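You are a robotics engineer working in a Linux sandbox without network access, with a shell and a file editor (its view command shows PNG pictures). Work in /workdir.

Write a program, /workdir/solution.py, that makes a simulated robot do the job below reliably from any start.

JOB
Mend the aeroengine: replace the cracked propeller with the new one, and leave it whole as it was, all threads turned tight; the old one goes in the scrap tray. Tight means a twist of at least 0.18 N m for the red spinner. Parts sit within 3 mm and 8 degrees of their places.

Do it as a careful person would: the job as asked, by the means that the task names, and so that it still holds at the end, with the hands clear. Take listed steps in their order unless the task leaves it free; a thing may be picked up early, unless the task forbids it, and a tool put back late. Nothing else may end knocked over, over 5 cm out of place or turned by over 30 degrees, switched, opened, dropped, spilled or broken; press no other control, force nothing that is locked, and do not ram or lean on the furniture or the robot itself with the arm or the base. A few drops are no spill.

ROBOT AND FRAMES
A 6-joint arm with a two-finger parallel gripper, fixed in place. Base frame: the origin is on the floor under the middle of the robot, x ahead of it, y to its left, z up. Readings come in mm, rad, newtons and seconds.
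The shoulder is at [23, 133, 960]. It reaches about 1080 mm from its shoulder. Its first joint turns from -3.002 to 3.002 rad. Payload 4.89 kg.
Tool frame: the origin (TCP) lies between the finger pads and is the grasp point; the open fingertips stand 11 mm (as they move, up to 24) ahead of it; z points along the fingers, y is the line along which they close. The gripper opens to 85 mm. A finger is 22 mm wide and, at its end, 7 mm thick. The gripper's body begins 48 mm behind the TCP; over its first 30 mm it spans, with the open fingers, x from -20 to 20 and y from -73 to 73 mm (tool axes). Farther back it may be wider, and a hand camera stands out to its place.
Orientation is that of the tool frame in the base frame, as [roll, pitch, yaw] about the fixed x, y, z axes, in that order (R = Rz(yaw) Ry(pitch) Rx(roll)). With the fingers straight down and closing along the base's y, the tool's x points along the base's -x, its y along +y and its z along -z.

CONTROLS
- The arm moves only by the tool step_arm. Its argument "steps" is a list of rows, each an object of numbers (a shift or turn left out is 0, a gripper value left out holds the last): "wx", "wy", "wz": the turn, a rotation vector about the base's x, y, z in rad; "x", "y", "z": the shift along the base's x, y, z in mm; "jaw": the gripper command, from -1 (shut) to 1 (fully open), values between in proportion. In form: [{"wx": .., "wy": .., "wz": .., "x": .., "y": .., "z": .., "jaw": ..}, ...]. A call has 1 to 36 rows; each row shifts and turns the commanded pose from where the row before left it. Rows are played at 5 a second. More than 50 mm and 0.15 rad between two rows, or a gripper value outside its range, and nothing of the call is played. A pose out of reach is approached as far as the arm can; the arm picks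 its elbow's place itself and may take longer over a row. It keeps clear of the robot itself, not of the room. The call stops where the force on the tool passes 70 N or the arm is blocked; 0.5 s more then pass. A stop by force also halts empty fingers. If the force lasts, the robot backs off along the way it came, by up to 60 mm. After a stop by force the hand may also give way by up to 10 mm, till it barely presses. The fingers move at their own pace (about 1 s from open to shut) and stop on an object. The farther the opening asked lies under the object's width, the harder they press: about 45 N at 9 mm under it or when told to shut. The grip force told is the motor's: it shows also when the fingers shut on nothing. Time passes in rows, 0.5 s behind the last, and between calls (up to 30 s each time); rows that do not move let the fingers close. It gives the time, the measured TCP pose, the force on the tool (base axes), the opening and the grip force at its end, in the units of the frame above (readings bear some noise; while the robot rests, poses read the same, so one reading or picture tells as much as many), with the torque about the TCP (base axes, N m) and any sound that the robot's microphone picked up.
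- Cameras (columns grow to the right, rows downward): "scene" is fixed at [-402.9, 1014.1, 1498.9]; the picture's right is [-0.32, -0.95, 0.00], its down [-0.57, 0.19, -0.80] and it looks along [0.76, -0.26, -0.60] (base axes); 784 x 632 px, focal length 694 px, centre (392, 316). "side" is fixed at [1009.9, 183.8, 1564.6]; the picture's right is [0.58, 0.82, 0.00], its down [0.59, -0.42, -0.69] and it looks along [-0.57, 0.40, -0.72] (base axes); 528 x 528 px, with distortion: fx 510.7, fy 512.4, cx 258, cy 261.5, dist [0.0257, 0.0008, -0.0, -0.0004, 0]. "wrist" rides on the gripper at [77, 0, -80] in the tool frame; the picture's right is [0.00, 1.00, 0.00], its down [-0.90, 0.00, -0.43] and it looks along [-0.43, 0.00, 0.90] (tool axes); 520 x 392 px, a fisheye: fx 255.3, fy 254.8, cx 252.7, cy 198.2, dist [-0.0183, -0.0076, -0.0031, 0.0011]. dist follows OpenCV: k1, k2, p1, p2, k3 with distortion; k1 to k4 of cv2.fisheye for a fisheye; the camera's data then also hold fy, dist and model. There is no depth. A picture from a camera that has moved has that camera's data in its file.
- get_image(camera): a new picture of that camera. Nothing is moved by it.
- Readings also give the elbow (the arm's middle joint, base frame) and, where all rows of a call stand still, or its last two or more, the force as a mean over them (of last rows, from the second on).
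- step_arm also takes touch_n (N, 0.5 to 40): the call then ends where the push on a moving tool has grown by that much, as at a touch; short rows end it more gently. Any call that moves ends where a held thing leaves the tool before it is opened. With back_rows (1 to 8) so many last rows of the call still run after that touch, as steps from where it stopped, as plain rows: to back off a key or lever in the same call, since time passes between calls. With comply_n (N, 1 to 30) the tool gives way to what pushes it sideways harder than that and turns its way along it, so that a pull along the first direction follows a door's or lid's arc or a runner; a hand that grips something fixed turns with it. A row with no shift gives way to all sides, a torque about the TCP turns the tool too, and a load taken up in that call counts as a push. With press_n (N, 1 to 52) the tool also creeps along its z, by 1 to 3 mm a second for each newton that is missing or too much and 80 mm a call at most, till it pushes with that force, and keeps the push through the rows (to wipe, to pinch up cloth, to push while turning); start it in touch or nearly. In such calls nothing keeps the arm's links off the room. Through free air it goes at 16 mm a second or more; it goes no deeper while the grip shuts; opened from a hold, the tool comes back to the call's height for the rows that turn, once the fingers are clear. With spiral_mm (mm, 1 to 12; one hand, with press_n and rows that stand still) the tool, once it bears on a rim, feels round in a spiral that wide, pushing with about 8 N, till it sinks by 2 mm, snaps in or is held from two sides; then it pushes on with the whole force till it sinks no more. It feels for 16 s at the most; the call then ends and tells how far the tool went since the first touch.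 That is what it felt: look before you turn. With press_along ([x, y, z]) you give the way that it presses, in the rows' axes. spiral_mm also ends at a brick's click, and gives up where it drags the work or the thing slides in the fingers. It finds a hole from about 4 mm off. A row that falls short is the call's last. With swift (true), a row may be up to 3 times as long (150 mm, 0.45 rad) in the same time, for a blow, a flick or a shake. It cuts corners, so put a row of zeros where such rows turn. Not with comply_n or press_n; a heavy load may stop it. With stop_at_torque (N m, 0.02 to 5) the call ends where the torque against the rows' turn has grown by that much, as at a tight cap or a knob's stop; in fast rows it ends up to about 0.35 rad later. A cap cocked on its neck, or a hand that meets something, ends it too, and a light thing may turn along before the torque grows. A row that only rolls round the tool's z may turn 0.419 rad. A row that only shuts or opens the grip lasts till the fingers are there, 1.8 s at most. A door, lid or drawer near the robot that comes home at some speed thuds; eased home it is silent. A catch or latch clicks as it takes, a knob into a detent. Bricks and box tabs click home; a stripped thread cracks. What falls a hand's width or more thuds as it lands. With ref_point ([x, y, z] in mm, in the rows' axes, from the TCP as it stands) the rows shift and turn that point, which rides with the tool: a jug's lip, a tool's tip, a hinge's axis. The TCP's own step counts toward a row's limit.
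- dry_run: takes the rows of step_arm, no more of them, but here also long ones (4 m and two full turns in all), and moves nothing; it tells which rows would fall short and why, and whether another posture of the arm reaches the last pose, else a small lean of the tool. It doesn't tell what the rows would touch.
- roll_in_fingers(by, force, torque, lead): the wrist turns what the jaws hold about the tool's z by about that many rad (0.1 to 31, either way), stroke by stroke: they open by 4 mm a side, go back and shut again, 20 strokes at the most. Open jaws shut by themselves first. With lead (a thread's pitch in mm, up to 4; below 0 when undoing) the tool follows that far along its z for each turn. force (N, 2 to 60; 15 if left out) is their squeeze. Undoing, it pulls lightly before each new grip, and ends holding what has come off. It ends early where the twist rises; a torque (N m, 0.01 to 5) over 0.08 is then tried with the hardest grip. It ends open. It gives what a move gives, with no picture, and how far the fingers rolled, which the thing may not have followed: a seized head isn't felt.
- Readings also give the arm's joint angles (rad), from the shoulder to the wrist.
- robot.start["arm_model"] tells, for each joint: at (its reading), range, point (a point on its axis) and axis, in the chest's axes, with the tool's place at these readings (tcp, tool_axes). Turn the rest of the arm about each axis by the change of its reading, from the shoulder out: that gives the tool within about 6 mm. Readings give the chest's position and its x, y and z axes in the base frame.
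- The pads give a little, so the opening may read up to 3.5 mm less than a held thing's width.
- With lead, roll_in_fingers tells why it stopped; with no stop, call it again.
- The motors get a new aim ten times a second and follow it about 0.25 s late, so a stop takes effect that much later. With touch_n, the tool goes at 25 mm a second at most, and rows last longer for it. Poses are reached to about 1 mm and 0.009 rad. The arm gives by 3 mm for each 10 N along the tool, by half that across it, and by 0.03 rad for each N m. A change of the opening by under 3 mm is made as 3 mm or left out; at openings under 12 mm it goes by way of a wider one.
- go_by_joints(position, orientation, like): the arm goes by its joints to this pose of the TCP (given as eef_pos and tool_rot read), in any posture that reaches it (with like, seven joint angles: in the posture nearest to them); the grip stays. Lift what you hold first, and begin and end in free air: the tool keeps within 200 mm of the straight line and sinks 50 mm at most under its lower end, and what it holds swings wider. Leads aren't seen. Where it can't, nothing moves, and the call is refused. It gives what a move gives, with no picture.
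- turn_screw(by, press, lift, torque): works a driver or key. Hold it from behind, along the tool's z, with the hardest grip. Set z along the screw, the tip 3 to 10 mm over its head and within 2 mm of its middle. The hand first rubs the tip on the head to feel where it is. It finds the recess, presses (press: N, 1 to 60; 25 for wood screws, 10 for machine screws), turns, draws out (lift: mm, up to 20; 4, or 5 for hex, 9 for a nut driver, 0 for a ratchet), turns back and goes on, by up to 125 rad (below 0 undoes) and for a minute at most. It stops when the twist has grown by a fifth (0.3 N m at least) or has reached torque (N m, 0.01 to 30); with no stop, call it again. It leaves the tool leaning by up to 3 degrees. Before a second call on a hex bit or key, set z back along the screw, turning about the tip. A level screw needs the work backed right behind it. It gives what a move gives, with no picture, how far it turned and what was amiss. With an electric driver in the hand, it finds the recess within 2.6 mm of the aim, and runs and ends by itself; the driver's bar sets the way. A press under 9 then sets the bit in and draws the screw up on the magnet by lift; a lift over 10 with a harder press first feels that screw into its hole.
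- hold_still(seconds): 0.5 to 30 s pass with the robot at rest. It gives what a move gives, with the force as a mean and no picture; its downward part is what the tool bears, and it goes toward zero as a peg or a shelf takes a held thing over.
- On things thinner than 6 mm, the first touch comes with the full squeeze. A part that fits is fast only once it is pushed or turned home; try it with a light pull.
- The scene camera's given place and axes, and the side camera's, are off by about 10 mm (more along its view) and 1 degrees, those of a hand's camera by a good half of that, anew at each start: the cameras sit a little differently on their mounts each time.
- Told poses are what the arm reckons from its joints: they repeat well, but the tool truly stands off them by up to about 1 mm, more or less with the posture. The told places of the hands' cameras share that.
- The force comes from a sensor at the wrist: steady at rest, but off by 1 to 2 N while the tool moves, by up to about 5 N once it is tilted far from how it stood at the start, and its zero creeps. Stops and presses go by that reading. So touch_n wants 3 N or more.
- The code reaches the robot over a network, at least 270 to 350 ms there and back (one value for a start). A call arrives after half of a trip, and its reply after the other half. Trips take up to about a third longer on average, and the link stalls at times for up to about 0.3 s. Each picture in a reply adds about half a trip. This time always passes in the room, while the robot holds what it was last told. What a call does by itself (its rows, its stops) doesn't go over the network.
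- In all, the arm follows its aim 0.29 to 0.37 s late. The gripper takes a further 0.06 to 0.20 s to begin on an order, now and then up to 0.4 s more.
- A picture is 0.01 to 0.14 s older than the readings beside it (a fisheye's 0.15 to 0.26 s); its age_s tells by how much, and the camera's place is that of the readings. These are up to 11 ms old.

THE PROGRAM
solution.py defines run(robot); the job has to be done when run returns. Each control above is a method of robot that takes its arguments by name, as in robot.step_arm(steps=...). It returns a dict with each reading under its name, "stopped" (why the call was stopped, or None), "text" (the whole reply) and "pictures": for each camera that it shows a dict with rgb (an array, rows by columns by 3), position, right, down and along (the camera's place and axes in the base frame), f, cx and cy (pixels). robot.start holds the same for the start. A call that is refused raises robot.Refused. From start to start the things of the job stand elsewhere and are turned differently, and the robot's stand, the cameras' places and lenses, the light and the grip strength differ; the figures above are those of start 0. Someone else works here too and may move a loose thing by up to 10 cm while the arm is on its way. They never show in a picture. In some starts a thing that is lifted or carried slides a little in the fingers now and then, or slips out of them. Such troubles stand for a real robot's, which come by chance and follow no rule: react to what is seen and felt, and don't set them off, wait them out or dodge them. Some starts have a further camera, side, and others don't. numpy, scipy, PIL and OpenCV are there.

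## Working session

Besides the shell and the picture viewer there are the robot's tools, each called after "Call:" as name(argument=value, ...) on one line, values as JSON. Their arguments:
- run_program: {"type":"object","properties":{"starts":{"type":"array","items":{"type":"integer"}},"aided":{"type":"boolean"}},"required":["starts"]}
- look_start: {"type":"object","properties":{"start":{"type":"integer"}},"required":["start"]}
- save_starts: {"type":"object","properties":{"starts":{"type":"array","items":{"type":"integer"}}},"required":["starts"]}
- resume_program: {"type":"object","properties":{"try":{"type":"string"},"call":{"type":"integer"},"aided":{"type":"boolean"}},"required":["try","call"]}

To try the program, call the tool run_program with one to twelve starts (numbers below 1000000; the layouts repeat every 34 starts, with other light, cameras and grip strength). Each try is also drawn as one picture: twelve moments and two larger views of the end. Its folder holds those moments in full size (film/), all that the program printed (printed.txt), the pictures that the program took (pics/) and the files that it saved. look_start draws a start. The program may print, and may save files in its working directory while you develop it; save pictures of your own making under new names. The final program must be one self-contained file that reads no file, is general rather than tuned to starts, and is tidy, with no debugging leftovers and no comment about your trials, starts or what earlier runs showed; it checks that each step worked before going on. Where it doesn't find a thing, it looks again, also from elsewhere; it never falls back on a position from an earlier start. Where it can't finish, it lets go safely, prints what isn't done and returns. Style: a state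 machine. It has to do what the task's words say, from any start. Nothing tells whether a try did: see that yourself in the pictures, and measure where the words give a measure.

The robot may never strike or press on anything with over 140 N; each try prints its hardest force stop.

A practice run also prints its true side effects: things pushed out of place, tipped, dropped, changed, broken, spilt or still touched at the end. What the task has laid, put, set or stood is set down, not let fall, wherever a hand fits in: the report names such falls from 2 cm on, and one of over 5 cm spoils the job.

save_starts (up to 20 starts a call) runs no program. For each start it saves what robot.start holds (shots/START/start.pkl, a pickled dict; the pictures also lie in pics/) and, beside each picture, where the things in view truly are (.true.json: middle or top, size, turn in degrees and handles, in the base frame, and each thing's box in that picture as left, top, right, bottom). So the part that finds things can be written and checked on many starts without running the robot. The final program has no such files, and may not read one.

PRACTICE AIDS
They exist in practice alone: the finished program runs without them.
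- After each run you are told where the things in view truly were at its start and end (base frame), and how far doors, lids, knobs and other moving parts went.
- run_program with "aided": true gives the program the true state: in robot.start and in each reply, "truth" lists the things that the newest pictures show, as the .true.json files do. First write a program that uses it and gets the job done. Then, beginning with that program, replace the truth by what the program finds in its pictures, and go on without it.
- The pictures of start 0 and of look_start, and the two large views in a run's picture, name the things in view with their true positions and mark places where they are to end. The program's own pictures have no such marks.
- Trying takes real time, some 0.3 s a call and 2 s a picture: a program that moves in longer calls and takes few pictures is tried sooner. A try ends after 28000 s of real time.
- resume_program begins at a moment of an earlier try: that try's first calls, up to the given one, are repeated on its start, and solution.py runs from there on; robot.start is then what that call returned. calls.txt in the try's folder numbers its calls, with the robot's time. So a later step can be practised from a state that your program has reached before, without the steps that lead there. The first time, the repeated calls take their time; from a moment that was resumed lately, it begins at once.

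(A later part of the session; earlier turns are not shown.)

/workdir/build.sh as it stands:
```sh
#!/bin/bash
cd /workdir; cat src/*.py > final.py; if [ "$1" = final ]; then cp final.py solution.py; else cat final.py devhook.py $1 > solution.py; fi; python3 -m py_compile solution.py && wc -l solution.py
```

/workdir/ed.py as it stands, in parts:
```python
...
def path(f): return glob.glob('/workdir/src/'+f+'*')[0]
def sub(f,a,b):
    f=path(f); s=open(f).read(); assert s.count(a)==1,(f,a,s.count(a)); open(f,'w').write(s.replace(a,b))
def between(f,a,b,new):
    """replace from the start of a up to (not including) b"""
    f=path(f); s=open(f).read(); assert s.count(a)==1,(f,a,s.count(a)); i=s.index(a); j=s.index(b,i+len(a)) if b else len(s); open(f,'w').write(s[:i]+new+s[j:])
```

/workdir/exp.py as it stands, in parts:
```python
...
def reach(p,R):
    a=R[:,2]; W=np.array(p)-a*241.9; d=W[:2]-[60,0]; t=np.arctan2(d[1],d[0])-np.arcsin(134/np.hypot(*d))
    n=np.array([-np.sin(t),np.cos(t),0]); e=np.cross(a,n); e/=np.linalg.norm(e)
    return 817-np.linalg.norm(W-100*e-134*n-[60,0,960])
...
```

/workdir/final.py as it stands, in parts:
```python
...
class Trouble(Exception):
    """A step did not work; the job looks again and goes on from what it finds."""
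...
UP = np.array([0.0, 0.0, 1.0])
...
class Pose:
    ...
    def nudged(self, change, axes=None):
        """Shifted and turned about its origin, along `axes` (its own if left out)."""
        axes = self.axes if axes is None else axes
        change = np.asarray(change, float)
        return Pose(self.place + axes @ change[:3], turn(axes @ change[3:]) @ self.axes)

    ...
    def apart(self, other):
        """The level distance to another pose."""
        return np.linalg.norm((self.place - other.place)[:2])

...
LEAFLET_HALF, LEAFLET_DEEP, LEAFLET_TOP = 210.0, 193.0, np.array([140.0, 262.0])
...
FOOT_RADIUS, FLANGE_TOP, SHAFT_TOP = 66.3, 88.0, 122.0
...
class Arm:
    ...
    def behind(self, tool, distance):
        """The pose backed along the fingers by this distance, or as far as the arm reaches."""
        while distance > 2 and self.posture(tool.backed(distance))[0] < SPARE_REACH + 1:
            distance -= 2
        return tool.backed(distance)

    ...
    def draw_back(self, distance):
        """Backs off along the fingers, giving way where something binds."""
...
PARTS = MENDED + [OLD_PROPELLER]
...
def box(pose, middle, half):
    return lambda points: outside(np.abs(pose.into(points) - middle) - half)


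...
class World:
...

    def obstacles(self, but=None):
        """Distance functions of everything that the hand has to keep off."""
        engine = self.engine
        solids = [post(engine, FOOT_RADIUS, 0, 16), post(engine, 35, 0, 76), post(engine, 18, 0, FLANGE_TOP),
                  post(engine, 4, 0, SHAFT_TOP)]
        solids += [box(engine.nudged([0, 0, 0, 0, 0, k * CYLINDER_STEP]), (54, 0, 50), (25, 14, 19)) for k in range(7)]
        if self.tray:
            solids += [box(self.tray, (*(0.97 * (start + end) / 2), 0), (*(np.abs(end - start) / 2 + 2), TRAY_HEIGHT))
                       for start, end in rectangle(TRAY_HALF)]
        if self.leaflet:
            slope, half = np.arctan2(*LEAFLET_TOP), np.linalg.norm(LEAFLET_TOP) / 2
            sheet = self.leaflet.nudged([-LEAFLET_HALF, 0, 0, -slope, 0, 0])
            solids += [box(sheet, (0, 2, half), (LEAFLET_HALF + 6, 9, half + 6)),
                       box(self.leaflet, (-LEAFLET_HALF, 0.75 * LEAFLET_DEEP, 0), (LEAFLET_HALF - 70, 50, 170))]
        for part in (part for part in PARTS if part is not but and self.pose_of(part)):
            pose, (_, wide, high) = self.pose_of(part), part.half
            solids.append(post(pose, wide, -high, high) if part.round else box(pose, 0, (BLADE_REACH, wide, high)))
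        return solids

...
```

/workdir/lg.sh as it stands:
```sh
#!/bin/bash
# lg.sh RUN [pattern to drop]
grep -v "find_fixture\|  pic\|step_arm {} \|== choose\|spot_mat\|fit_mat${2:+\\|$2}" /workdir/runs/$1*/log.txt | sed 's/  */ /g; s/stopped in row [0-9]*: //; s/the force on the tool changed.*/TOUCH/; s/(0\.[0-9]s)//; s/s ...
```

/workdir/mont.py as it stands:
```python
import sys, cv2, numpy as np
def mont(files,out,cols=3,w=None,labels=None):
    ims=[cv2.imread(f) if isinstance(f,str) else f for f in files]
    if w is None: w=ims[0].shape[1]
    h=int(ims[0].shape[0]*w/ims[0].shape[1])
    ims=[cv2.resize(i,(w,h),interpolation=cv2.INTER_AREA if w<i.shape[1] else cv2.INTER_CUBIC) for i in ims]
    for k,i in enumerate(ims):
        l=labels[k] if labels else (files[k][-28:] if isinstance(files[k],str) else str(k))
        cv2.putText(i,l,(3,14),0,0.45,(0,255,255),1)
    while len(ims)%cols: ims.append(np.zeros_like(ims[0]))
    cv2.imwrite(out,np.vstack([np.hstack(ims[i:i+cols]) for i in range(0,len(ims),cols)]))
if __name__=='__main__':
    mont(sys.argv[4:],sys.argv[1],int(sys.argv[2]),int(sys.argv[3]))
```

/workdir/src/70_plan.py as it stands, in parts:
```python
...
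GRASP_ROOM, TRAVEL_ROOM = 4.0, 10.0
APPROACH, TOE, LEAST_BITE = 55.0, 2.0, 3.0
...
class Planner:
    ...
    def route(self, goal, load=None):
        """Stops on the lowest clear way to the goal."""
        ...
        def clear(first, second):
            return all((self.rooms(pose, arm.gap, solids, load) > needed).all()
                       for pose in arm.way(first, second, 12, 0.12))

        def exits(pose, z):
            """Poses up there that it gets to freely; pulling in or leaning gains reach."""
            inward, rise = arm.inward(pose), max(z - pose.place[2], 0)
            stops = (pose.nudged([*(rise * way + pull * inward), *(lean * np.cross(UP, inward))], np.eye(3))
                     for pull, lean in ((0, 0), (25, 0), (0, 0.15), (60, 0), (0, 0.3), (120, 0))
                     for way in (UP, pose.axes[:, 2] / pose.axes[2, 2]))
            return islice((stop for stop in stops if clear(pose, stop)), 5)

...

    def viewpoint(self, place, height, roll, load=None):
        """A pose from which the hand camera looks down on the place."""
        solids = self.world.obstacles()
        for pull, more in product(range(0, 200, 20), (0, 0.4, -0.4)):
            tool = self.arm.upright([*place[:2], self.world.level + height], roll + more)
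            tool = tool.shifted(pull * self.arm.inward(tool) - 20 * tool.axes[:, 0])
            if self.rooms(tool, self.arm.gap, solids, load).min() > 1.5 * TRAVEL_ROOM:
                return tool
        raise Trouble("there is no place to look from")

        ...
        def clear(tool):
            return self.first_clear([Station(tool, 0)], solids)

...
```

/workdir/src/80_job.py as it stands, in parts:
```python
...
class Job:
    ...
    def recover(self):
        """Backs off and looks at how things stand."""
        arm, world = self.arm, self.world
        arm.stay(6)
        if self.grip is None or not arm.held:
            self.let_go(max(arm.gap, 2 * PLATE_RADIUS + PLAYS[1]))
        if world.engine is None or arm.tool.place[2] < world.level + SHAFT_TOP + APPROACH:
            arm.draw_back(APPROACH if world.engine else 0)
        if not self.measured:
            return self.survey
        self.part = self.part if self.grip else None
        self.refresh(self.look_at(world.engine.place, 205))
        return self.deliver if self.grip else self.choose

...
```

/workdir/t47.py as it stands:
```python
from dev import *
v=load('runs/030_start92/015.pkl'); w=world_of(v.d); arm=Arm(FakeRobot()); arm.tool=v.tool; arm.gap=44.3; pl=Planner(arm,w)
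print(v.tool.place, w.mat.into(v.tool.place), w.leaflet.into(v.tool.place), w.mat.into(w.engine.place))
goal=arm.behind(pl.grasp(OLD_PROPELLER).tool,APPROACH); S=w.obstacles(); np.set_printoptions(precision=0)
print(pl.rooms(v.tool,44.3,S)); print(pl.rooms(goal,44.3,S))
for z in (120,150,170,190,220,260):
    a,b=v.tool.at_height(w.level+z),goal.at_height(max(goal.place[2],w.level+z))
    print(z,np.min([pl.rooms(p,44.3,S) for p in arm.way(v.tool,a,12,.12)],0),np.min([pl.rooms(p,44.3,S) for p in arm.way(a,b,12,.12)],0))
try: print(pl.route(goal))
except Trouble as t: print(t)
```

```bash
cd /workdir && ./build.sh && python3 t47.py; cat dev.py ed.py; ./lg.sh 030_start92 | grep -n -B8 -A12 '!!' | head -90
```

```text
1663 solution.py
[473.93 746.43 868.81] [-212.8    49.29   79.78] [ 69.48 137.63  85.78] [37.84 20.93  0.  ]
[161. 165. 178. 183. 221. 196. 148. 126. 153. 196. 221. 400. 347. 339. 342.  16.  71.  52.  49.  59. 110. 140.]
[131.  71.  59.  31.  78.  78.  78.  79.  78.  78.  79. 241. 178. 171. 203. 270. 360. 171. 260. 233.  46. 229.]
120 [164. 168. 181. 185. 224. 199. 151. 129. 156. 199. 224. 407. 350. 347. 349.  -0.  72.  61.  59.  63. 113. 150.] [111.  59.  52.  25.  77.  71.  64.  56.  69.  75.  79. 241. 178. 171. 203.   8.  87.  88.  91.  83.  23. 182.]
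150 [164. 169. 181. 185. 225. 200. 152. 130. 156. 200. 225. 408. 350. 348. 350.  -4.  72.  62.  61.  64. 114. 151.] [124.  67.  57.  27.  78.  76.  73.  70.  75.  77.  79. 241. 178. 171. 203.   7.  96. 116. 120. 105.  37. 211.]
170 [164. 169. 181. 185. 225. 200. 152. 130. 156. 200. 225. 408. 350. 347. 350.  -4.  72.  62.  60.  64. 114. 151.] [132.  72.  60.  30.  79.  79.  79.  79.  79.  79.  81. 242. 179. 172. 204.   6. 103. 134. 139. 120.  46. 230.]
190 [164. 169. 181. 185. 225. 199. 152. 130. 156. 200. 225. 407. 350. 347. 350.  -4.  72.  62.  60.  64. 114. 151.] [152.  92.  80.  48.  99.  99.  99.  99.  99.  99. 100. 253. 194. 187. 217.   6. 111. 154. 159. 139.  66. 250.]
220 [164. 169. 181. 185. 225. 200. 152. 130. 156. 200. 225. 408. 350. 348. 350.  -4.  72.  62.  61.  64. 114. 151.] [182. 122. 110.  78. 129. 129. 129. 129. 129. 129. 130. 271. 217. 211. 238.  15. 126. 184. 189. 168.  96. 280.]
260 [-inf -inf -inf -inf -inf -inf -inf -inf -inf -inf -inf -inf -inf -inf -inf -inf -inf -inf -inf -inf -inf -inf] [222. 162. 150. 117. 169. 169. 169. 169. 169. 169. 170. 298. 250. 245. 268.  32. 142. 224. 229. 207. 136. 320.]
there is no clear way
import glob,pickle,os,sys,time,json
import numpy as np
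np.set_printoptions(suppress=True, precision=2, linewidth=200)
for _f in sorted(glob.glob('/workdir/src/*.py')): exec(compile(open(_f).read(),_f,'exec'))
from mont import mont
def load(f,mount=None,gap=85,gains=None):
    d=pickle.load(open(f,'rb')); mount=d.get('mount',np.zeros(6)) if mount is None else mount
    v=View(d['pic'],mount,d.get('gains',1.0) if gains is None else gains); v.rgb=np.asarray(d['pic']['rgb'],np.float32); v.tool=Pose(d['p'],d['R']); v.d=d
    if v.fisheye:
        for piece in finger_pieces(d.get('gap',gap)): v.hide(v.tool.out(piece))
    v.truth=d['truth']; v.name=f; return v
def TC(v,n): t=v.truth[n]; return np.array(t.get('centre',t.get('top')))
def TY(v,n): return np.radians(v.truth[n]['yaw'])
def TP(v,n): return Pose(TC(v,n),about_z(TY(v,n)))
def bgr(a): return np.clip(a[...,::-1],0,255).astype(np.uint8).copy()
def overlay(v,model,pose,size=400,gain=1.4,pad=1.25,box=None):
    e=model(pose.into(v.camera.place)); P=pose.out(e[:,:3]); px=v.project(P); ok=v.sees(P)
    c=(px.max(0)+px.min(0))/2; h=max(np.abs(px-c).max()*pad,15)
    if box is not None: c=v.project(pose.place); h=box
    S=size/(2*h); M=np.array([[S,0,-(c[0]-h)*S],[0,S,-(c[1]-h)*S]])
    im=cv2.warpAffine(bgr(v.rgb*gain),M,(size,size),flags=cv2.INTER_CUBIC)
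    for p,o in zip(px,ok): cv2.circle(im,tuple(np.round((p-c+h)*S*8).astype(int).tolist()),9,(0,255,0) if o else (255,0,255),-1,cv2.LINE_AA,3)
    return im
MO=pickle.load(open('/workdir/mounts.pkl','rb'))
def gapof(f):
    t=os.path.basename(f)[3:-4]; n=int(os.path.basename(f)[:2])
    if n<5 or '009' in f: return 85
    return 30 if t in('off','lift','carry','low','grip','over','in') else 47
def L(f):
    f=glob.glob('/workdir/runs/'+f+'*.pkl')[0]; r=f.split('/')[-2]
    return load(f,MO[r],gapof(f)) if r in MO else load(f)
def world_of(d):
    w=World(); s=d['world']; f=lambda p: None if p is None else Pose(*p)
    w.mat,w.tray,w.leaflet,w.engine=[f(s[k]) for k in('mat','tray','leaflet','engine')]; w.pin_angle=s['pin_angle']
    N={p.kind.name:p for p in PARTS}; w.stack={N[n]:0.0 for n in s['stack']}; w.loose={N[n]:f(p) for n,p in s['loose'].items()}; return w
class FakeRobot:
    def __init__(s,n=0): s.start=pickle.load(open(f'/workdir/shots/{n}/start.pkl','rb'))
def eul(p): return np.degrees(Rotation.from_matrix(p.axes).as_euler('xyz')).round(1)
def lean(tool,mat): a=-mat.axes.T@tool.axes[:,2]; return np.degrees(np.arctan2(a[:2],a[2])).round()
import glob
def path(f): return glob.glob('/workdir/src/'+f+'*')[0]
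def sub(f,a,b):
    f=path(f); s=open(f).read(); assert s.count(a)==1,(f,a,s.count(a)); open(f,'w').write(s.replace(a,b))
def between(f,a,b,new):
    """replace from the start of a up to (not including) b"""
    f=path(f); s=open(f).read(); assert s.count(a)==1,(f,a,s.count(a)); i=s.index(a); j=s.index(b,i+len(a)) if b else len(s); open(f,'w').write(s[:i]+new+s[j:])
50- 257 #66 {'touch_n': 4.0} [473.9 746.5 814.1] gap 32.3 36.3  TOUCH
51- 263 #69 {'touch_n': 7} [474.1 746.6 869. ] gap 52.5 0.1  
52- 263 #70 TRUTH hub plate [475. 746. 793.] -62.0 0
53- 263 #70 find_loose new propeller -> P[529.2 688.5 796. ][0. 0. 69.] q0.84 
54- 263 #70 find_loose spinner -> P[427.5 680.5 806.7][-0. 0. 97.6] q1.00 
55- 263 #70 find_loose hub plate -> P[474.5 746.5 793.5][-0. 0. -62.5] q1.00 
56- 263 #70 == grasp
57- 263 #70 grasp cracked propeller -> S(P[631.2 549.2 902.6][180. 0. -62.6] o44) 
58: 266 #72 !! grasp there is no clear way
59- 266 #72 == recover
60- 275 #76 {'touch_n': 7} [474. 746.6 924.2] gap 44.3 0.1  
61- 278 #78 find_loose new propeller -> P[528.2 689.1 796. ][0. 0. 69.2] q0.91 
62- 278 #78 == grasp
63- 278 #78 grasp cracked propeller -> S(P[631.3 549.1 902.6][180. 0. -62.7] o44) 
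64- 282 #80 find_loose new propeller -> P[528. 689.7 796. ][0. 0. 69.3] q0.91 
65- 282 #80 find_loose spinner -> None q0.00 q0.00 q0.00 q0.00 q0.00 q0.00 q0.00 q0.00 
66- 282 #80 grasp cracked propeller -> S(P[631.5 549.2 902.6][180. 0. -62.7] o44) 
67- 290 #84 {'touch_n': 6} [631.2 548.9 902.9] gap 44.3 0.2  
68- 296 #87 {'touch_n': 7} [631.2 549.2 957.7] gap 26.0 35.4  
69- 296 #88 TRUTH cracked propeller [632. 550. 939.] -63.0 0
70- 296 #88 find_in_hand P[631.5 548.3 957.6][-179.7 -0.2 -63.2] cracked propeller P[-0.2 -0. 18.9][179.9 -0.2 -0.4] -> P[-0.8 -0.3 17.9][180. -0.4 -0.3] q0.82 
--
95- 347 #115 find_in_hand P[632.2 547.8 949.2][-180. -0.4 -62.4] new propeller P[-0.4 -0.3 17.2][-180. 0.6 -179.9] -> P[-0.5 -0.4 17. ][-180. 0.4 -179.9] q0.87 
96- 347 #115 find_loose spinner -> None q0.00 q0.00 q0.00 q0.00 q0.00 q0.00 q0.00 q0.00 
97- 347 #115 find_loose hub plate -> P[472.7 747.8 793.5][-0. 0. -62.5] q0.82 
98- 347 #115 mounting new propeller P[-0.5 -0.4 17. ][-180. 0.4 -179.9] -> S(P[631.1 548.7 901.1][-180. -0.4 -62.6] o44) 
99- 356 #118 {'touch_n': 4.0} [631.1 548.8 902.5] gap 26.0 35.7  TOUCH
100- 363 #121 {'touch_n': 7} [630.7 549.1 957.7] gap 44.3 0.0  
101- 363 #121 == grasp
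102- 363 #121 grasp hub plate -> S(P[472.7 747.8 814. ][-180. 0. -134.5] o52) 
103: 365 #123 !! grasp there is no clear way
104- 365 #123 == recover
105- 373 #127 {'touch_n': 7} [630.7 548.7 1013. ] gap 52.5 0.1  
106- 377 #129 TRUTH new propeller [632. 549. 884.] -63.0 0
107- 377 #129 find_loose cracked propeller -> P[748.4 402.2 800. ][0. 0. -134.8] q0.90 
108- 377 #129 == grasp
109- 377 #129 grasp hub plate -> S(P[472.7 747.8 814. ][-180. 0. -134.5] o52) 
110- 380 #131 find_loose spinner -> P[427.7 680.3 806.7][-0. 0. 97.6] q1.00 
111- 380 #131 find_loose hub plate -> P[474.7 746.1 793.5][-0. 0. -62.5] q1.00 
112- 380 #131 grasp hub plate -> S(P[474.7 746.1 814. ][-180. 0. -134.5] o52) 
113- 387 #134 {'touch_n': 6} [475. 746. 813.7] gap 52.5 0.0  
114- 393 #137 {'touch_n': 7} [474.8 745.7 868.9] gap 32.3 35.9  
115- 393 #138 TRUTH hub plate [475. 745. 849.] -63.0 0
116- 393 #138 find_in_hand P[474.7 745.3 868.9][-179.8 0.2 -134.8] hub plate P[0.1 0. 20.2][-179.9 0.1 -72.2] -> P[-0.1 -0.3 19.6][-179.7 -0.2 -72.2] q1.00 
117- 393 #138 == mount
118- 393 #138 mounting hub plate P[-0.1 -0.3 19.6][-179.7 -0.2 -72.2] -> S(P[631. 549.3 915.1][-180. -0.4 -135. ] o52) 
119: 393 #138 !! mount there is no clear way
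120- 393 #138 == recover
121- 400 #140 {'touch_n': 7} [474.9 745.5 924.2] gap 32.3 36.0  
122- 403 #142 TRUTH hub plate [648. 560. 974.] -74.0 0
123- 403 #142 find_loose cracked propeller -> P[748.3 402.5 800. ][0. 0. -134.7] q0.88 
124- 403 #142 == mount
125- 403 #142 mounting hub plate P[-0.1 -0.3 19.6][-179.7 -0.2 -72.2] -> S(P[630.9 549.5 915.1][-180. -0.4 -134.9] o52) 
126- 405 #144 TRUTH hub plate [631. 549. 930.] -63.0 0
127- 405 #144 find_in_hand P[630.8 548.7 949.9][179.8 -0.2 -135. ] hub plate P[-0.1 -0.3 19.6][-179.7 -0.2 -72.2] -> P[-0.1 -0.3 19.5][-179.6 -0.1 -72.2] q0.90 
128- 405 #144 find_loose cracked propeller -> P[748.6 402.2 800. ][0. 0. -134.9] q0.86 
129- 405 #144 mounting hub plate P[-0.1 -0.3 19.5][-179.6 -0.1 -72.2] -> S(P[631.3 549.3 915. ][-180. -0.5 -135. ] o52) 
130- 412 #148 {'touch_n': 4.0} [631. 548.5 935.7] gap 32.3 35.5  TOUCH
131- 416 #149 {'press_n': 8, 'spiral_mm': 4} [631.6 548.8 924.8] gap 32.3 35.7  it sank and bears again, or is held from two sides; 
```

```bash
cd /workdir && cat > /tmp/e.py <<'EOF'
import sys; sys.path.insert(0,'/workdir')
from ed import *
between('70','        def exits(pose, z):','    def viewpoint','''        def exits(pose, other, z):
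            """Poses up there that it gets to freely; pulling in or leaning gains reach."""
            inward, rise = arm.inward(pose), max(z - pose.place[2], 0)
            onward = (other.place - pose.place) * [1, 1, 0] / max(pose.apart(other), 1)
            asides = ((0 * UP, 0), (25 * inward, 0), (0 * UP, 0.15), (60 * inward, 0), (0 * UP, 0.3), (120 * inward, 0),
                      (30 * onward, 0), (70 * onward, 0))
            stops = (pose.nudged([*(rise * way + aside), *(lean * np.cross(UP, inward))], np.eye(3))
                     for aside, lean in asides for way in (UP, pose.axes[:, 2] / pose.axes[2, 2]))
            return islice((stop for stop in stops if clear(pose, stop)), 5)

        if clear(start, goal):
            return [goal]
        for z in self.world.level + np.array([120, 150, 170, 190, 220, 260]):
            for first, second in product(exits(start, goal, z), exits(goal, start, z)):
                if clear(first, second):
                    return [first, second, goal]
        raise Trouble("there is no clear way")

    def retreat(self):
        """How far the hand may back off along its fingers without brushing the leaflet."""
        tool, solids = self.arm.tool, self.world.leaflet_solids()
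        distances = np.arange(0, APPROACH + 1, 5)
        rooms = np.array([self.rooms(self.arm.behind(tool, d), self.arm.gap, solids).min() for d in distances])
        return distances[rooms >= min(rooms[0], GRASP_ROOM)].max()

''')
between('60','        if self.leaflet:\n','        for part in (part for part in PARTS','''        solids += self.leaflet_solids()
''')
sub('60','''    def obstacles(self, but=None):''','''    def leaflet_solids(self):
        """Its slanting sheet and the stand behind it."""
        if self.leaflet is None:
            return []
        slope, half = np.arctan2(*LEAFLET_TOP), np.linalg.norm(LEAFLET_TOP) / 2
        sheet = self.leaflet.nudged([-LEAFLET_HALF, 0, 0, -slope, 0, 0])
        return [box(sheet, (0, 2, half), (LEAFLET_HALF + 6, 9, half + 6)),
                box(self.leaflet, (-LEAFLET_HALF, 0.75 * LEAFLET_DEEP, 0), (LEAFLET_HALF - 70, 50, 170))]

    def obstacles(self, but=None):''')
sub('80','''        if world.engine is None or arm.tool.place[2] < world.level + SHAFT_TOP + APPROACH:
            arm.draw_back(APPROACH if world.engine else 0)
''','''        if world.engine and arm.tool.place[2] < world.level + SHAFT_TOP + APPROACH:
            arm.draw_back(self.plan.retreat())
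''')
EOF
python3 /tmp/e.py && cat >> t47.py <<'EOF'
print(pl.retreat(), [p.place for p in pl.route(goal)])
EOF
python3 t47.py | tail -3; ./build.sh
```

```text
260 [-inf -inf -inf -inf -inf -inf -inf -inf -inf -inf -inf -inf -inf -inf -inf -inf -inf -inf -inf -inf -inf -inf] [222. 162. 150. 117. 169. 169. 169. 169. 169. 169. 170. 298. 250. 245. 268.  32. 142. 224. 229. 207. 136. 320.]
[<dev.Pose object at 0x7f696c5a57f0>, <dev.Pose object at 0x7f696c5a5010>, <dev.Pose object at 0x7f696c5cfcb0>]
30.0 [array([493., 723., 909.]), array([631., 549., 958.]), array([631., 549., 958.])]
1677 solution.py
```

Call:
run_program(starts=[97,92,104,105,106,107,108,109,110,111,112,113], aided=true)

```text
start 97: the program ran to its end; ended at 749 s after 269 calls; force stops 0; side effects: none; picture: runs/032_start97/film.png
truly, at the start (base frame, mm): model aeroengine middle [571.0, 701.0, 850.0], turned -53.0 degrees; new propeller middle [452.0, 801.0, 796.0], turned 43.0 degrees; hub plate middle [570.0, 700.0, 895.0], turned -53.0 degrees; red spinner middle [570.0, 700.0, 918.0], turned -53.0 degrees; cracked propeller middle [570.0, 700.0, 884.0], turned -53.0 degrees; scrap tray top [754.0, 474.0, 793.0], turned -47.0 degrees
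truly, at the end (base frame, mm): model aeroengine middle [571.0, 701.0, 850.0], turned -53.0 degrees; new propeller middle [569.0, 700.0, 884.0], turned 127.0 degrees; hub plate middle [569.0, 700.0, 895.0], turned -53.0 degrees; red spinner middle [569.0, 700.0, 918.0], turned 77.0 degrees; cracked propeller middle [756.0, 473.0, 800.0], turned -137.0 degrees; scrap tray top [754.0, 474.0, 793.0], turned -47.0 degrees; scrap tray middle [754.0, 474.0, 801.0], turned -47.0 degrees; teal project board middle [605.0, 636.0, 784.0], turned -47.0 degrees; pencil middle [831.0, 725.0, 784.0], turned 43.0 degrees; magnifying glass middle [954.0, 672.0, 789.0], turned 25.0 degrees; steel parts dish middle [742.0, 806.0, 801.0], turned -45.0 degrees
truly, parts that move: timer dial turns from 0 (shut) to 355 (open) degrees: 0 at the start, 0 to 0 on the way, 0 at the end; right mouse button turns from 0 (shut) to 2 (open) degrees: -0 at the start, -0 to -0 on the way, -0 at the end; left mouse button turns from 0 (shut) to 2 (open) degrees: -0 at the start, -0 to -0 on the way, -0 at the end; scroll wheel turns from 0 (shut) to 360 (open) degrees: 0 at the start, 0 to 0 on the way, 0 at the end; nipper handle turns from 0 (shut) to 18 (open) degrees: -0 at the start, -0 to -0 on the way, -0 at the end; tweezer leg turns from 0 (shut) to 6 (open) degrees: -0 at the start, -0 to -0 on the way, -0 at the end
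The new propeller is on, the spinner is tight and the cracked propeller lies in the tray.

start 92: the program ran to its end; ended at 573 s after 179 calls; force stops 0; side effects: none; picture: runs/032_start92/film.png
truly, at the start (base frame, mm): model aeroengine middle [633.0, 550.0, 850.0], turned -63.0 degrees; new propeller middle [529.0, 689.0, 796.0], turned -111.0 degrees; hub plate middle [632.0, 549.0, 895.0], turned -63.0 degrees; red spinner middle [632.0, 549.0, 918.0], turned -63.0 degrees; cracked propeller middle [632.0, 549.0, 884.0], turned -63.0 degrees; scrap tray top [747.0, 405.0, 793.0], turned -45.0 degrees
truly, at the end (base frame, mm): model aeroengine middle [633.0, 550.0, 850.0], turned -63.0 degrees; new propeller middle [632.0, 549.0, 884.0], turned -63.0 degrees; hub plate middle [632.0, 549.0, 895.0], turned -62.0 degrees; red spinner middle [632.0, 549.0, 918.0], turned 46.0 degrees; cracked propeller middle [749.0, 404.0, 800.0], turned -135.0 degrees; scrap tray top [747.0, 405.0, 793.0], turned -45.0 degrees; scrap tray middle [747.0, 405.0, 801.0], turned -45.0 degrees; teal project board middle [591.0, 561.0, 784.0], turned -45.0 degrees; pencil middle [795.0, 689.0, 784.0], turned 43.0 degrees; magnifying glass middle [919.0, 636.0, 789.0], turned 25.0 degrees; steel parts dish middle [707.0, 771.0, 801.0], turned -45.0 degrees
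truly, parts that move: timer dial turns from 0 (shut) to 355 (open) degrees: 0 at the start, 0 to 0 on the way, 0 at the end; right mouse button turns from 0 (shut) to 2 (open) degrees: -0 at the start, -0 to -0 on the way, -0 at the end; left mouse button turns from 0 (shut) to 2 (open) degrees: -0 at the start, -0 to -0 on the way, -0 at the end; scroll wheel turns from 0 (shut) to 360 (open) degrees: 0 at the start, 0 to 0 on the way, 0 at the end; tweezer leg turns from 0 (shut) to 6 (open) degrees: -0 at the start, -0 to -0 on the way, -0 at the end; nipper handle turns from 0 (shut) to 18 (open) degrees: -0 at the start, -0 to -0 on the way, -0 at the end
The new propeller is on, the spinner is tight and the cracked propeller lies in the tray.

start 104: the program ran to its end; ended at 681 s after 226 calls; force stops 0; side effects: none; picture: runs/032_start104/film.png
truly, at the start (base frame, mm): model aeroengine middle [630.0, 605.0, 850.0], turned 2.0 degrees; new propeller middle [377.0, 778.0, 796.0], turned 30.0 degrees; hub plate middle [630.0, 603.0, 895.0], turned 2.0 degrees; red spinner middle [630.0, 603.0, 918.0], turned 2.0 degrees; cracked propeller middle [630.0, 603.0, 884.0], turned 2.0 degrees; scrap tray top [760.0, 491.0, 793.0], turned -42.0 degrees
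truly, at the end (base frame, mm): model aeroengine middle [630.0, 605.0, 850.0], turned 2.0 degrees; new propeller middle [630.0, 604.0, 884.0], turned 1.0 degrees; hub plate middle [630.0, 603.0, 895.0], turned 2.0 degrees; red spinner middle [630.0, 603.0, 918.0], turned 132.0 degrees; cracked propeller middle [762.0, 491.0, 800.0], turned 48.0 degrees; scrap tray top [760.0, 491.0, 793.0], turned -42.0 degrees; scrap tray middle [760.0, 491.0, 801.0], turned -42.0 degrees; teal project board middle [597.0, 639.0, 784.0], turned -42.0 degrees; pencil middle [795.0, 760.0, 784.0], turned 43.0 degrees; magnifying glass middle [919.0, 707.0, 789.0], turned 25.0 degrees; steel parts dish middle [707.0, 841.0, 801.0], turned -45.0 degrees
truly, parts that move: timer dial turns from 0 (shut) to 355 (open) degrees: 0 at the start, 0 to 0 on the way, 0 at the end; right mouse button turns from 0 (shut) to 2 (open) degrees: -0 at the start, -0 to -0 on the way, -0 at the end; scroll wheel turns from 0 (shut) to 360 (open) degrees: 0 at the start, 0 to 0 on the way, 0 at the end; left mouse button turns from 0 (shut) to 2 (open) degrees: -0 at the start, -0 to -0 on the way, -0 at the end; parts case lid turns from 0 (shut) to 115 (open) degrees: -0 at the start, -0 to -0 on the way, -0 at the end
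The new propeller is on, the spinner is tight and the cracked propeller lies in the tray.

start 105: the program ran to its end; ended at 687 s after 240 calls; force stops 0; side effects: none; picture: runs/032_start105/film.png
truly, at the start (base frame, mm): model aeroengine middle [672.0, 455.0, 850.0], turned -46.0 degrees; new propeller middle [584.0, 591.0, 796.0], turned -106.0 degrees; hub plate middle [671.0, 454.0, 895.0], turned -46.0 degrees; red spinner middle [671.0, 454.0, 918.0], turned -46.0 degrees; cracked propeller middle [671.0, 454.0, 884.0], turned -46.0 degrees; scrap tray top [761.0, 338.0, 793.0], turned -45.0 degrees
truly, at the end (base frame, mm): model aeroengine middle [672.0, 455.0, 850.0], turned -46.0 degrees; new propeller middle [671.0, 454.0, 884.0], turned 132.0 degrees; hub plate middle [671.0, 454.0, 895.0], turned -55.0 degrees; red spinner middle [671.0, 454.0, 918.0], turned 68.0 degrees; cracked propeller middle [763.0, 335.0, 800.0], turned 45.0 degrees; scrap tray top [761.0, 337.0, 793.0], turned -45.0 degrees; scrap tray middle [761.0, 337.0, 801.0], turned -45.0 degrees; teal project board middle [605.0, 492.0, 784.0], turned -45.0 degrees; pencil middle [831.0, 583.0, 784.0], turned 43.0 degrees; magnifying glass middle [955.0, 530.0, 789.0], turned 25.0 degrees; steel parts dish middle [742.0, 665.0, 801.0], turned -45.0 degrees; timer dial middle [643.0, 735.0, 828.0], turned to 0.0 degrees (shut 0.0, open 355.0)
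truly, parts that move: timer dial turns from 0 (shut) to 355 (open) degrees: 0 at the start, 0 to 0 on the way, 0 at the end; right mouse button turns from 0 (shut) to 2 (open) degrees: -0 at the start, -0 to -0 on the way, -0 at the end; scroll wheel turns from 0 (shut) to 360 (open) degrees: 0 at the start, 0 to 0 on the way, 0 at the end; left mouse button turns from 0 (shut) to 2 (open) degrees: -0 at the start, -0 to -0 on the way, -0 at the end; tweezer leg turns from 0 (shut) to 6 (open) degrees: -0 at the start, -0 to -0 on the way, -0 at the end; nipper handle turns from 0 (shut) to 18 (open) degrees: -0 at the start, -0 to -0 on the way, -0 at the end; turntable switch turns from 0 (shut) to 24 (open) degrees: -0 at the start, -0 to -0 on the way, -0 at the end
The new propeller is on, the spinner is tight and the cracked propeller lies in the tray.

start 106: the program ran to its end; ended at 679 s after 237 calls; force stops 0; side effects: none; picture: runs/032_start106/film.png
truly, at the start (base frame, mm): model aeroengine middle [521.0, 535.0, 850.0], turned -7.0 degrees; new propeller middle [299.0, 743.0, 794.0], turned 43.0 degrees; hub plate middle [521.0, 534.0, 895.0], turned -7.0 degrees; red spinner middle [521.0, 534.0, 918.0], turned -7.0 degrees; cracked propeller middle [521.0, 534.0, 884.0], turned -7.0 degrees; scrap tray top [672.0, 407.0, 793.0], turned -45.0 degrees
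truly, at the end (base frame, mm): model aeroengine middle [521.0, 535.0, 850.0], turned -7.0 degrees; new propeller middle [521.0, 534.0, 884.0], turned -7.0 degrees; hub plate middle [521.0, 534.0, 895.0], turned -7.0 degrees; red spinner middle [521.0, 534.0, 918.0], turned 97.0 degrees; cracked propeller middle [674.0, 407.0, 800.0], turned 45.0 degrees; scrap tray top [672.0, 407.0, 793.0], turned -45.0 degrees; scrap tray middle [672.0, 407.0, 801.0], turned -45.0 degrees; teal project board middle [517.0, 564.0, 784.0], turned -45.0 degrees; pencil middle [725.0, 690.0, 784.0], turned 43.0 degrees; magnifying glass middle [848.0, 637.0, 789.0], turned 25.0 degrees; steel parts dish middle [636.0, 771.0, 801.0], turned -45.0 degrees
truly, parts that move: timer dial turns from 0 (shut) to 355 (open) degrees: 0 at the start, 0 to 0 on the way, 0 at the end; right mouse button turns from 0 (shut) to 2 (open) degrees: -0 at the start, -0 to -0 on the way, -0 at the end; scroll wheel turns from 0 (shut) to 360 (open) degrees: 0 at the start, 0 to 0 on the way, 0 at the end; left mouse button turns from 0 (shut) to 2 (open) degrees: -0 at the start, -0 to -0 on the way, -0 at the end; tweezer leg turns from 0 (shut) to 6 (open) degrees: -0 at the start, -0 to -0 on the way, -0 at the end
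Trouble in grasp: the new propeller is gone from its place.
The new propeller is on, the spinner is tight and the cracked propeller lies in the tray.

start 107: the program ran to its end; ended at 946 s after 417 calls; force stops 0; side effects: re prop old was dropped, not set down; picture: runs/032_start107/film.png
truly, at the start (base frame, mm): model aeroengine middle [603.0, 542.0, 850.0], turned -92.0 degrees; new propeller middle [474.0, 631.0, 796.0], turned 46.0 degrees; hub plate middle [601.0, 542.0, 895.0], turned -92.0 degrees; red spinner middle [601.0, 542.0, 918.0], turned -92.0 degrees; cracked propeller middle [601.0, 542.0, 884.0], turned -92.0 degrees; scrap tray top [792.0, 320.0, 793.0], turned -44.0 degrees
truly, at the end (base frame, mm): model aeroengine middle [603.0, 542.0, 850.0], turned -92.0 degrees; new propeller middle [625.0, 373.0, 796.0], turned 134.0 degrees; hub plate middle [744.0, 478.0, 793.0], turned -92.0 degrees; red spinner middle [691.0, 406.0, 807.0], turned 62.0 degrees; cracked propeller middle [484.0, 547.0, 802.0], turned -92.0 degrees; scrap tray top [792.0, 320.0, 793.0], turned -44.0 degrees; timer dial middle [643.0, 735.0, 828.0], turned to 0.0 degrees (shut 0.0, open 355.0); kitchen timer middle [643.0, 735.0, 797.0], turned -45.0 degrees; black computer mouse middle [600.0, 856.0, 801.0], turned -42.0 degrees; teal project board middle [635.0, 474.0, 784.0], turned -44.0 degrees; right mouse button middle [630.0, 863.0, 810.0], turned to -0.0 degrees (shut 0.0, open 2.0); steel parts dish middle [742.0, 665.0, 801.0], turned -45.0 degrees; tweezer leg middle [495.0, 993.0, 788.0], turned to -0.0 degrees (shut 0.0, open 6.0); steel tweezers middle [489.0, 1001.0, 788.0], turned 88.0 degrees; aeroengine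 leaflet middle [209.0, 880.0, 913.0], turned -40.0 degrees; pencil middle [831.0, 583.0, 784.0], turned 43.0 degrees
truly, parts that move: timer dial turns from 0 (shut) to 355 (open) degrees: 0 at the start, 0 to 0 on the way, 0 at the end; right mouse button turns from 0 (shut) to 2 (open) degrees: -0 at the start, -0 to -0 on the way, -0 at the end; scroll wheel turns from 0 (shut) to 360 (open) degrees: 0 at the start, 0 to 0 on the way, 0 at the end; left mouse button turns from 0 (shut) to 2 (open) degrees: -0 at the start, -0 to -0 on the way, -0 at the end; turntable switch turns from 0 (shut) to 24 (open) degrees: -0 at the start, -0 to -0 on the way, -0 at the end; tweezer leg turns from 0 (shut) to 6 (open) degrees: -0 at the start, -0 to -0 on the way, -0 at the end; nipper handle turns from 0 (shut) to 18 (open) degrees: -0 at the start, -0 to -0 on the way, -0 at the end
Trouble in grasp: the part slipped out of the fingers.
Trouble in grasp: the part slipped out of the fingers.
Trouble in grasp: the cracked propeller is gone from its place.
Trouble in grasp: the cracked propeller is gone from its place.
Trouble in find: the cracked propeller is not to be seen.
Trouble in find: the cracked propeller is not to be seen.
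Trouble in grasp: the cracked propeller is gone from its place.
Trouble in grasp: the cracked propeller is gone from its place.
Trouble in grasp: the cracked propeller is gone from its place.
Trouble in grasp: the cracked propeller is gone from its place.
Trouble in grasp: the cracked propeller is gone from its place.
Trouble in grasp: the cracked propeller is gone from its place.
Trouble in grasp: the cracked propeller is gone from its place.
Trouble in grasp: the cracked propeller is gone from its place.
Trouble in grasp: the cracked propeller is gone from its place.
Not done: mounting the new propeller, mounting the hub plate, mounting the spinner, tightening the spinner, scrapping the cracked propeller

start 108: the program ran to its end; ended at 601 s after 202 calls; force stops 0; side effects: none; picture: runs/032_start108/film.png
truly, at the start (base frame, mm): model aeroengine middle [558.0, 693.0, 850.0], turned -88.0 degrees; new propeller middle [428.0, 824.0, 796.0], turned 43.0 degrees; hub plate middle [557.0, 693.0, 895.0], turned -88.0 degrees; red spinner middle [557.0, 693.0, 918.0], turned -88.0 degrees; cracked propeller middle [557.0, 693.0, 884.0], turned -88.0 degrees; scrap tray top [734.0, 501.0, 793.0], turned -47.0 degrees
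truly, at the end (base frame, mm): model aeroengine middle [558.0, 692.0, 850.0], turned -88.0 degrees; new propeller middle [557.0, 693.0, 884.0], turned 92.0 degrees; hub plate middle [557.0, 692.0, 895.0], turned -88.0 degrees; red spinner middle [556.0, 692.0, 918.0], turned 59.0 degrees; cracked propeller middle [734.0, 501.0, 800.0], turned -137.0 degrees; scrap tray top [734.0, 501.0, 793.0], turned -47.0 degrees; scrap tray middle [734.0, 501.0, 801.0], turned -47.0 degrees; teal project board middle [583.0, 660.0, 784.0], turned -47.0 degrees; pencil middle [795.0, 760.0, 784.0], turned 43.0 degrees; magnifying glass middle [919.0, 707.0, 789.0], turned 25.0 degrees; steel parts dish middle [707.0, 841.0, 801.0], turned -45.0 degrees
truly, parts that move: timer dial turns from 0 (shut) to 355 (open) degrees: 0 at the start, 0 to 0 on the way, 0 at the end; right mouse button turns from 0 (shut) to 2 (open) degrees: -0 at the start, -0 to -0 on the way, -0 at the end; scroll wheel turns from 0 (shut) to 360 (open) degrees: 0 at the start, 0 to 0 on the way, 0 at the end; left mouse button turns from 0 (shut) to 2 (open) degrees: -0 at the start, -0 to -0 on the way, -0 at the end; nipper handle turns from 0 (shut) to 18 (open) degrees: -0 at the start, -0 to -0 on the way, -0 at the end; turntable switch turns from 0 (shut) to 24 (open) degrees: -0 at the start, -0 to -0 on the way, -0 at the end; parts case lid turns from 0 (shut) to 115 (open) degrees: -0 at the start, -0 to -0 on the way, -0 at the end
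Trouble in grasp: the part slipped out of the fingers.
The new propeller is on, the spinner is tight and the cracked propeller lies in the tray.

start 109: the program ran to its end; ended at 713 s after 239 calls; force stops 0; side effects: none; picture: runs/032_start109/film.png
truly, at the start (base frame, mm): model aeroengine middle [442.0, 659.0, 850.0], turned -54.0 degrees; new propeller middle [344.0, 760.0, 796.0], turned 45.0 degrees; hub plate middle [440.0, 658.0, 895.0], turned -54.0 degrees; red spinner middle [440.0, 658.0, 918.0], turned -54.0 degrees; cracked propeller middle [440.0, 658.0, 884.0], turned -54.0 degrees; scrap tray top [658.0, 445.0, 793.0], turned -45.0 degrees
truly, at the end (base frame, mm): model aeroengine middle [441.0, 659.0, 850.0], turned -54.0 degrees; new propeller middle [440.0, 657.0, 884.0], turned 127.0 degrees; hub plate middle [441.0, 658.0, 895.0], turned -53.0 degrees; red spinner middle [440.0, 658.0, 918.0], turned 71.0 degrees; cracked propeller middle [660.0, 445.0, 800.0], turned -135.0 degrees; scrap tray top [658.0, 445.0, 793.0], turned -45.0 degrees; scrap tray middle [658.0, 445.0, 801.0], turned -45.0 degrees; teal project board middle [503.0, 601.0, 784.0], turned -45.0 degrees; pencil middle [725.0, 689.0, 784.0], turned 43.0 degrees; magnifying glass middle [849.0, 636.0, 789.0], turned 25.0 degrees; steel parts dish middle [636.0, 771.0, 801.0], turned -45.0 degrees; timer dial middle [537.0, 841.0, 828.0], turned to 0.0 degrees (shut 0.0, open 355.0)
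truly, parts that move: timer dial turns from 0 (shut) to 355 (open) degrees: 0 at the start, 0 to 0 on the way, 0 at the end; right mouse button turns from 0 (shut) to 2 (open) degrees: -0 at the start, -0 to -0 on the way, -0 at the end; left mouse button turns from 0 (shut) to 2 (open) degrees: -0 at the start, -0 to -0 on the way, -0 at the end; scroll wheel turns from 0 (shut) to 360 (open) degrees: 0 at the start, 0 to 0 on the way, 0 at the end; nipper handle turns from 0 (shut) to 18 (open) degrees: -0 at the start, -0 to -0 on the way, -0 at the end; tweezer leg turns from 0 (shut) to 6 (open) degrees: -0 at the start, -0 to -0 on the way, -0 at the end
Trouble in grasp: the fingers met something beside the new propeller.
The new propeller is on, the spinner is tight and the cracked propeller lies in the tray.

start 110: the program ran to its end; ended at 653 s after 223 calls; force stops 0; side effects: none; picture: runs/032_start110/film.png
truly, at the start (base frame, mm): model aeroengine middle [510.0, 694.0, 850.0], turned -29.0 degrees; new propeller middle [314.0, 807.0, 796.0], turned -136.0 degrees; hub plate middle [509.0, 692.0, 895.0], turned -29.0 degrees; red spinner middle [509.0, 692.0, 918.0], turned -29.0 degrees; cracked propeller middle [509.0, 692.0, 884.0], turned -29.0 degrees; scrap tray top [670.0, 505.0, 793.0], turned -45.0 degrees
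truly, at the end (base frame, mm): model aeroengine middle [510.0, 694.0, 850.0], turned -29.0 degrees; new propeller middle [510.0, 693.0, 884.0], turned 151.0 degrees; hub plate middle [509.0, 692.0, 895.0], turned -29.0 degrees; red spinner middle [509.0, 692.0, 918.0], turned 102.0 degrees; cracked propeller middle [672.0, 503.0, 800.0], turned 45.0 degrees; scrap tray top [670.0, 505.0, 793.0], turned -45.0 degrees; scrap tray middle [670.0, 505.0, 801.0], turned -45.0 degrees; teal project board middle [514.0, 660.0, 784.0], turned -45.0 degrees; pencil middle [725.0, 760.0, 784.0], turned 43.0 degrees; magnifying glass middle [849.0, 707.0, 789.0], turned 25.0 degrees; steel parts dish middle [636.0, 841.0, 801.0], turned -45.0 degrees
truly, parts that move: timer dial turns from 0 (shut) to 355 (open) degrees: 0 at the start, 0 to 0 on the way, 0 at the end; right mouse button turns from 0 (shut) to 2 (open) degrees: -0 at the start, -0 to -0 on the way, -0 at the end; scroll wheel turns from 0 (shut) to 360 (open) degrees: 0 at the start, 0 to 0 on the way, 0 at the end; left mouse button turns from 0 (shut) to 2 (open) degrees: -0 at the start, -0 to -0 on the way, -0 at the end
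Trouble in grasp: the fingers met something beside the new propeller.
The new propeller is on, the spinner is tight and the cracked propeller lies in the tray.

start 111: the program ran to its end; ended at 711 s after 233 calls; force stops 0; side effects: none; picture: runs/032_start111/film.png
truly, at the start (base frame, mm): model aeroengine middle [566.0, 661.0, 850.0], turned -102.0 degrees; new propeller middle [406.0, 754.0, 796.0], turned 32.0 degrees; hub plate middle [564.0, 661.0, 895.0], turned -102.0 degrees; red spinner middle [564.0, 661.0, 918.0], turned -102.0 degrees; cracked propeller middle [564.0, 661.0, 884.0], turned -102.0 degrees; scrap tray top [750.0, 483.0, 793.0], turned -43.0 degrees
truly, at the end (base frame, mm): model aeroengine middle [565.0, 661.0, 850.0], turned -103.0 degrees; new propeller middle [564.0, 661.0, 884.0], turned 77.0 degrees; hub plate middle [564.0, 662.0, 895.0], turned -102.0 degrees; red spinner middle [564.0, 662.0, 918.0], turned 45.0 degrees; cracked propeller middle [753.0, 482.0, 800.0], turned -133.0 degrees; scrap tray top [750.0, 483.0, 793.0], turned -43.0 degrees; scrap tray middle [750.0, 483.0, 801.0], turned -43.0 degrees; teal project board middle [590.0, 633.0, 784.0], turned -43.0 degrees; pencil middle [795.0, 760.0, 784.0], turned 43.0 degrees; magnifying glass middle [919.0, 707.0, 789.0], turned 25.0 degrees; steel parts dish middle [707.0, 842.0, 801.0], turned -45.0 degrees
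truly, parts that move: timer dial turns from 0 (shut) to 355 (open) degrees: 0 at the start, 0 to 0 on the way, 0 at the end; right mouse button turns from 0 (shut) to 2 (open) degrees: -0 at the start, -0 to -0 on the way, -0 at the end; left mouse button turns from 0 (shut) to 2 (open) degrees: -0 at the start, -0 to -0 on the way, -0 at the end; scroll wheel turns from 0 (shut) to 360 (open) degrees: 0 at the start, 0 to 0 on the way, 0 at the end; tweezer leg turns from 0 (shut) to 6 (open) degrees: -0 at the start, -0 to -0 on the way, -0 at the end
The new propeller is on, the spinner is tight and the cracked propeller lies in the tray.

start 112: the program ran to its end; ended at 632 s after 197 calls; force stops 0; side effects: none; picture: runs/032_start112/film.png
truly, at the start (base frame, mm): model aeroengine middle [618.0, 570.0, 850.0], turned -13.0 degrees; new propeller middle [528.0, 768.0, 796.0], turned 55.0 degrees; hub plate middle [618.0, 568.0, 895.0], turned -13.0 degrees; red spinner middle [618.0, 568.0, 918.0], turned -13.0 degrees; cracked propeller middle [618.0, 568.0, 884.0], turned -13.0 degrees
truly, at the end (base frame, mm): model aeroengine middle [618.0, 570.0, 850.0], turned -13.0 degrees; new propeller middle [617.0, 569.0, 884.0], turned -13.0 degrees; hub plate middle [617.0, 569.0, 895.0], turned -13.0 degrees; red spinner middle [617.0, 569.0, 918.0], turned 113.0 degrees; cracked propeller middle [767.0, 456.0, 800.0], turned 44.0 degrees; scrap tray top [765.0, 457.0, 793.0], turned -46.0 degrees; scrap tray middle [765.0, 457.0, 801.0], turned -46.0 degrees; teal project board middle [612.0, 616.0, 784.0], turned -46.0 degrees; pencil middle [831.0, 725.0, 784.0], turned 43.0 degrees; magnifying glass middle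 [955.0, 672.0, 789.0], turned 25.0 degrees; steel parts dish middle [742.0, 806.0, 801.0], turned -45.0 degrees
truly, parts that move: timer dial turns from 0 (shut) to 355 (open) degrees: 0 at the start, 0 to 0 on the way, 0 at the end; right mouse button turns from 0 (shut) to 2 (open) degrees: -0 at the start, -0 to -0 on the way, -0 at the end; scroll wheel turns from 0 (shut) to 360 (open) degrees: 0 at the start, 0 to 0 on the way, 0 at the end; left mouse button turns from 0 (shut) to 2 (open) degrees: -0 at the start, -0 to -0 on the way, -0 at the end; nipper handle turns from 0 (shut) to 18 (open) degrees: -0 at the start, -0 to -0 on the way, -0 at the end; tweezer leg turns from 0 (shut) to 6 (open) degrees: -0 at the start, -0 to -0 on the way, -0 at the end
The new propeller is on, the spinner is tight and the cracked propeller lies in the tray.

start 113: the program ran to its end; ended at 671 s after 237 calls; force stops 0; side effects: none; picture: runs/032_start113/film.png
truly, at the start (base frame, mm): model aeroengine middle [590.0, 530.0, 850.0], turned -63.0 degrees; new propeller middle [345.0, 744.0, 796.0], turned -129.0 degrees; hub plate middle [589.0, 529.0, 895.0], turned -63.0 degrees; red spinner middle [589.0, 529.0, 918.0], turned -63.0 degrees; cracked propeller middle [589.0, 529.0, 884.0], turned -63.0 degrees; scrap tray top [687.0, 407.0, 793.0], turned -45.0 degrees; scrap tray middle [687.0, 407.0, 801.0], turned -45.0 degrees
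truly, at the end (base frame, mm): model aeroengine middle [589.0, 531.0, 850.0], turned -63.0 degrees; new propeller middle [588.0, 530.0, 884.0], turned -63.0 degrees; hub plate middle [588.0, 530.0, 895.0], turned -73.0 degrees; red spinner middle [588.0, 530.0, 918.0], turned 68.0 degrees; cracked propeller middle [687.0, 408.0, 800.0], turned -136.0 degrees; scrap tray top [687.0, 407.0, 793.0], turned -45.0 degrees; scrap tray middle [687.0, 407.0, 801.0], turned -45.0 degrees; teal project board middle [532.0, 564.0, 784.0], turned -45.0 degrees; pencil middle [760.0, 654.0, 784.0], turned 43.0 degrees; magnifying glass middle [884.0, 601.0, 789.0], turned 25.0 degrees; steel parts dish middle [672.0, 735.0, 801.0], turned -45.0 degrees; timer dial middle [573.0, 806.0, 828.0], turned to 0.0 degrees (shut 0.0, open 355.0)
truly, parts that move: timer dial turns from 0 (shut) to 355 (open) degrees: 0 at the start, 0 to 0 on the way, 0 at the end; right mouse button turns from 0 (shut) to 2 (open) degrees: -0 at the start, -0 to -0 on the way, -0 at the end; left mouse button turns from 0 (shut) to 2 (open) degrees: -0 at the start, -0 to -0 on the way, -0 at the end; scroll wheel turns from 0 (shut) to 360 (open) degrees: 0 at the start, 0 to 0 on the way, 0 at the end; nipper handle turns from 0 (shut) to 18 (open) degrees: -0 at the start, -0 to -0 on the way, -0 at the end; tweezer leg turns from 0 (shut) to 6 (open) degrees: -0 at the start, -0 to -0 on the way, -0 at the end
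The new propeller is on, the spinner is tight and the cracked propeller lies in the tray.
```

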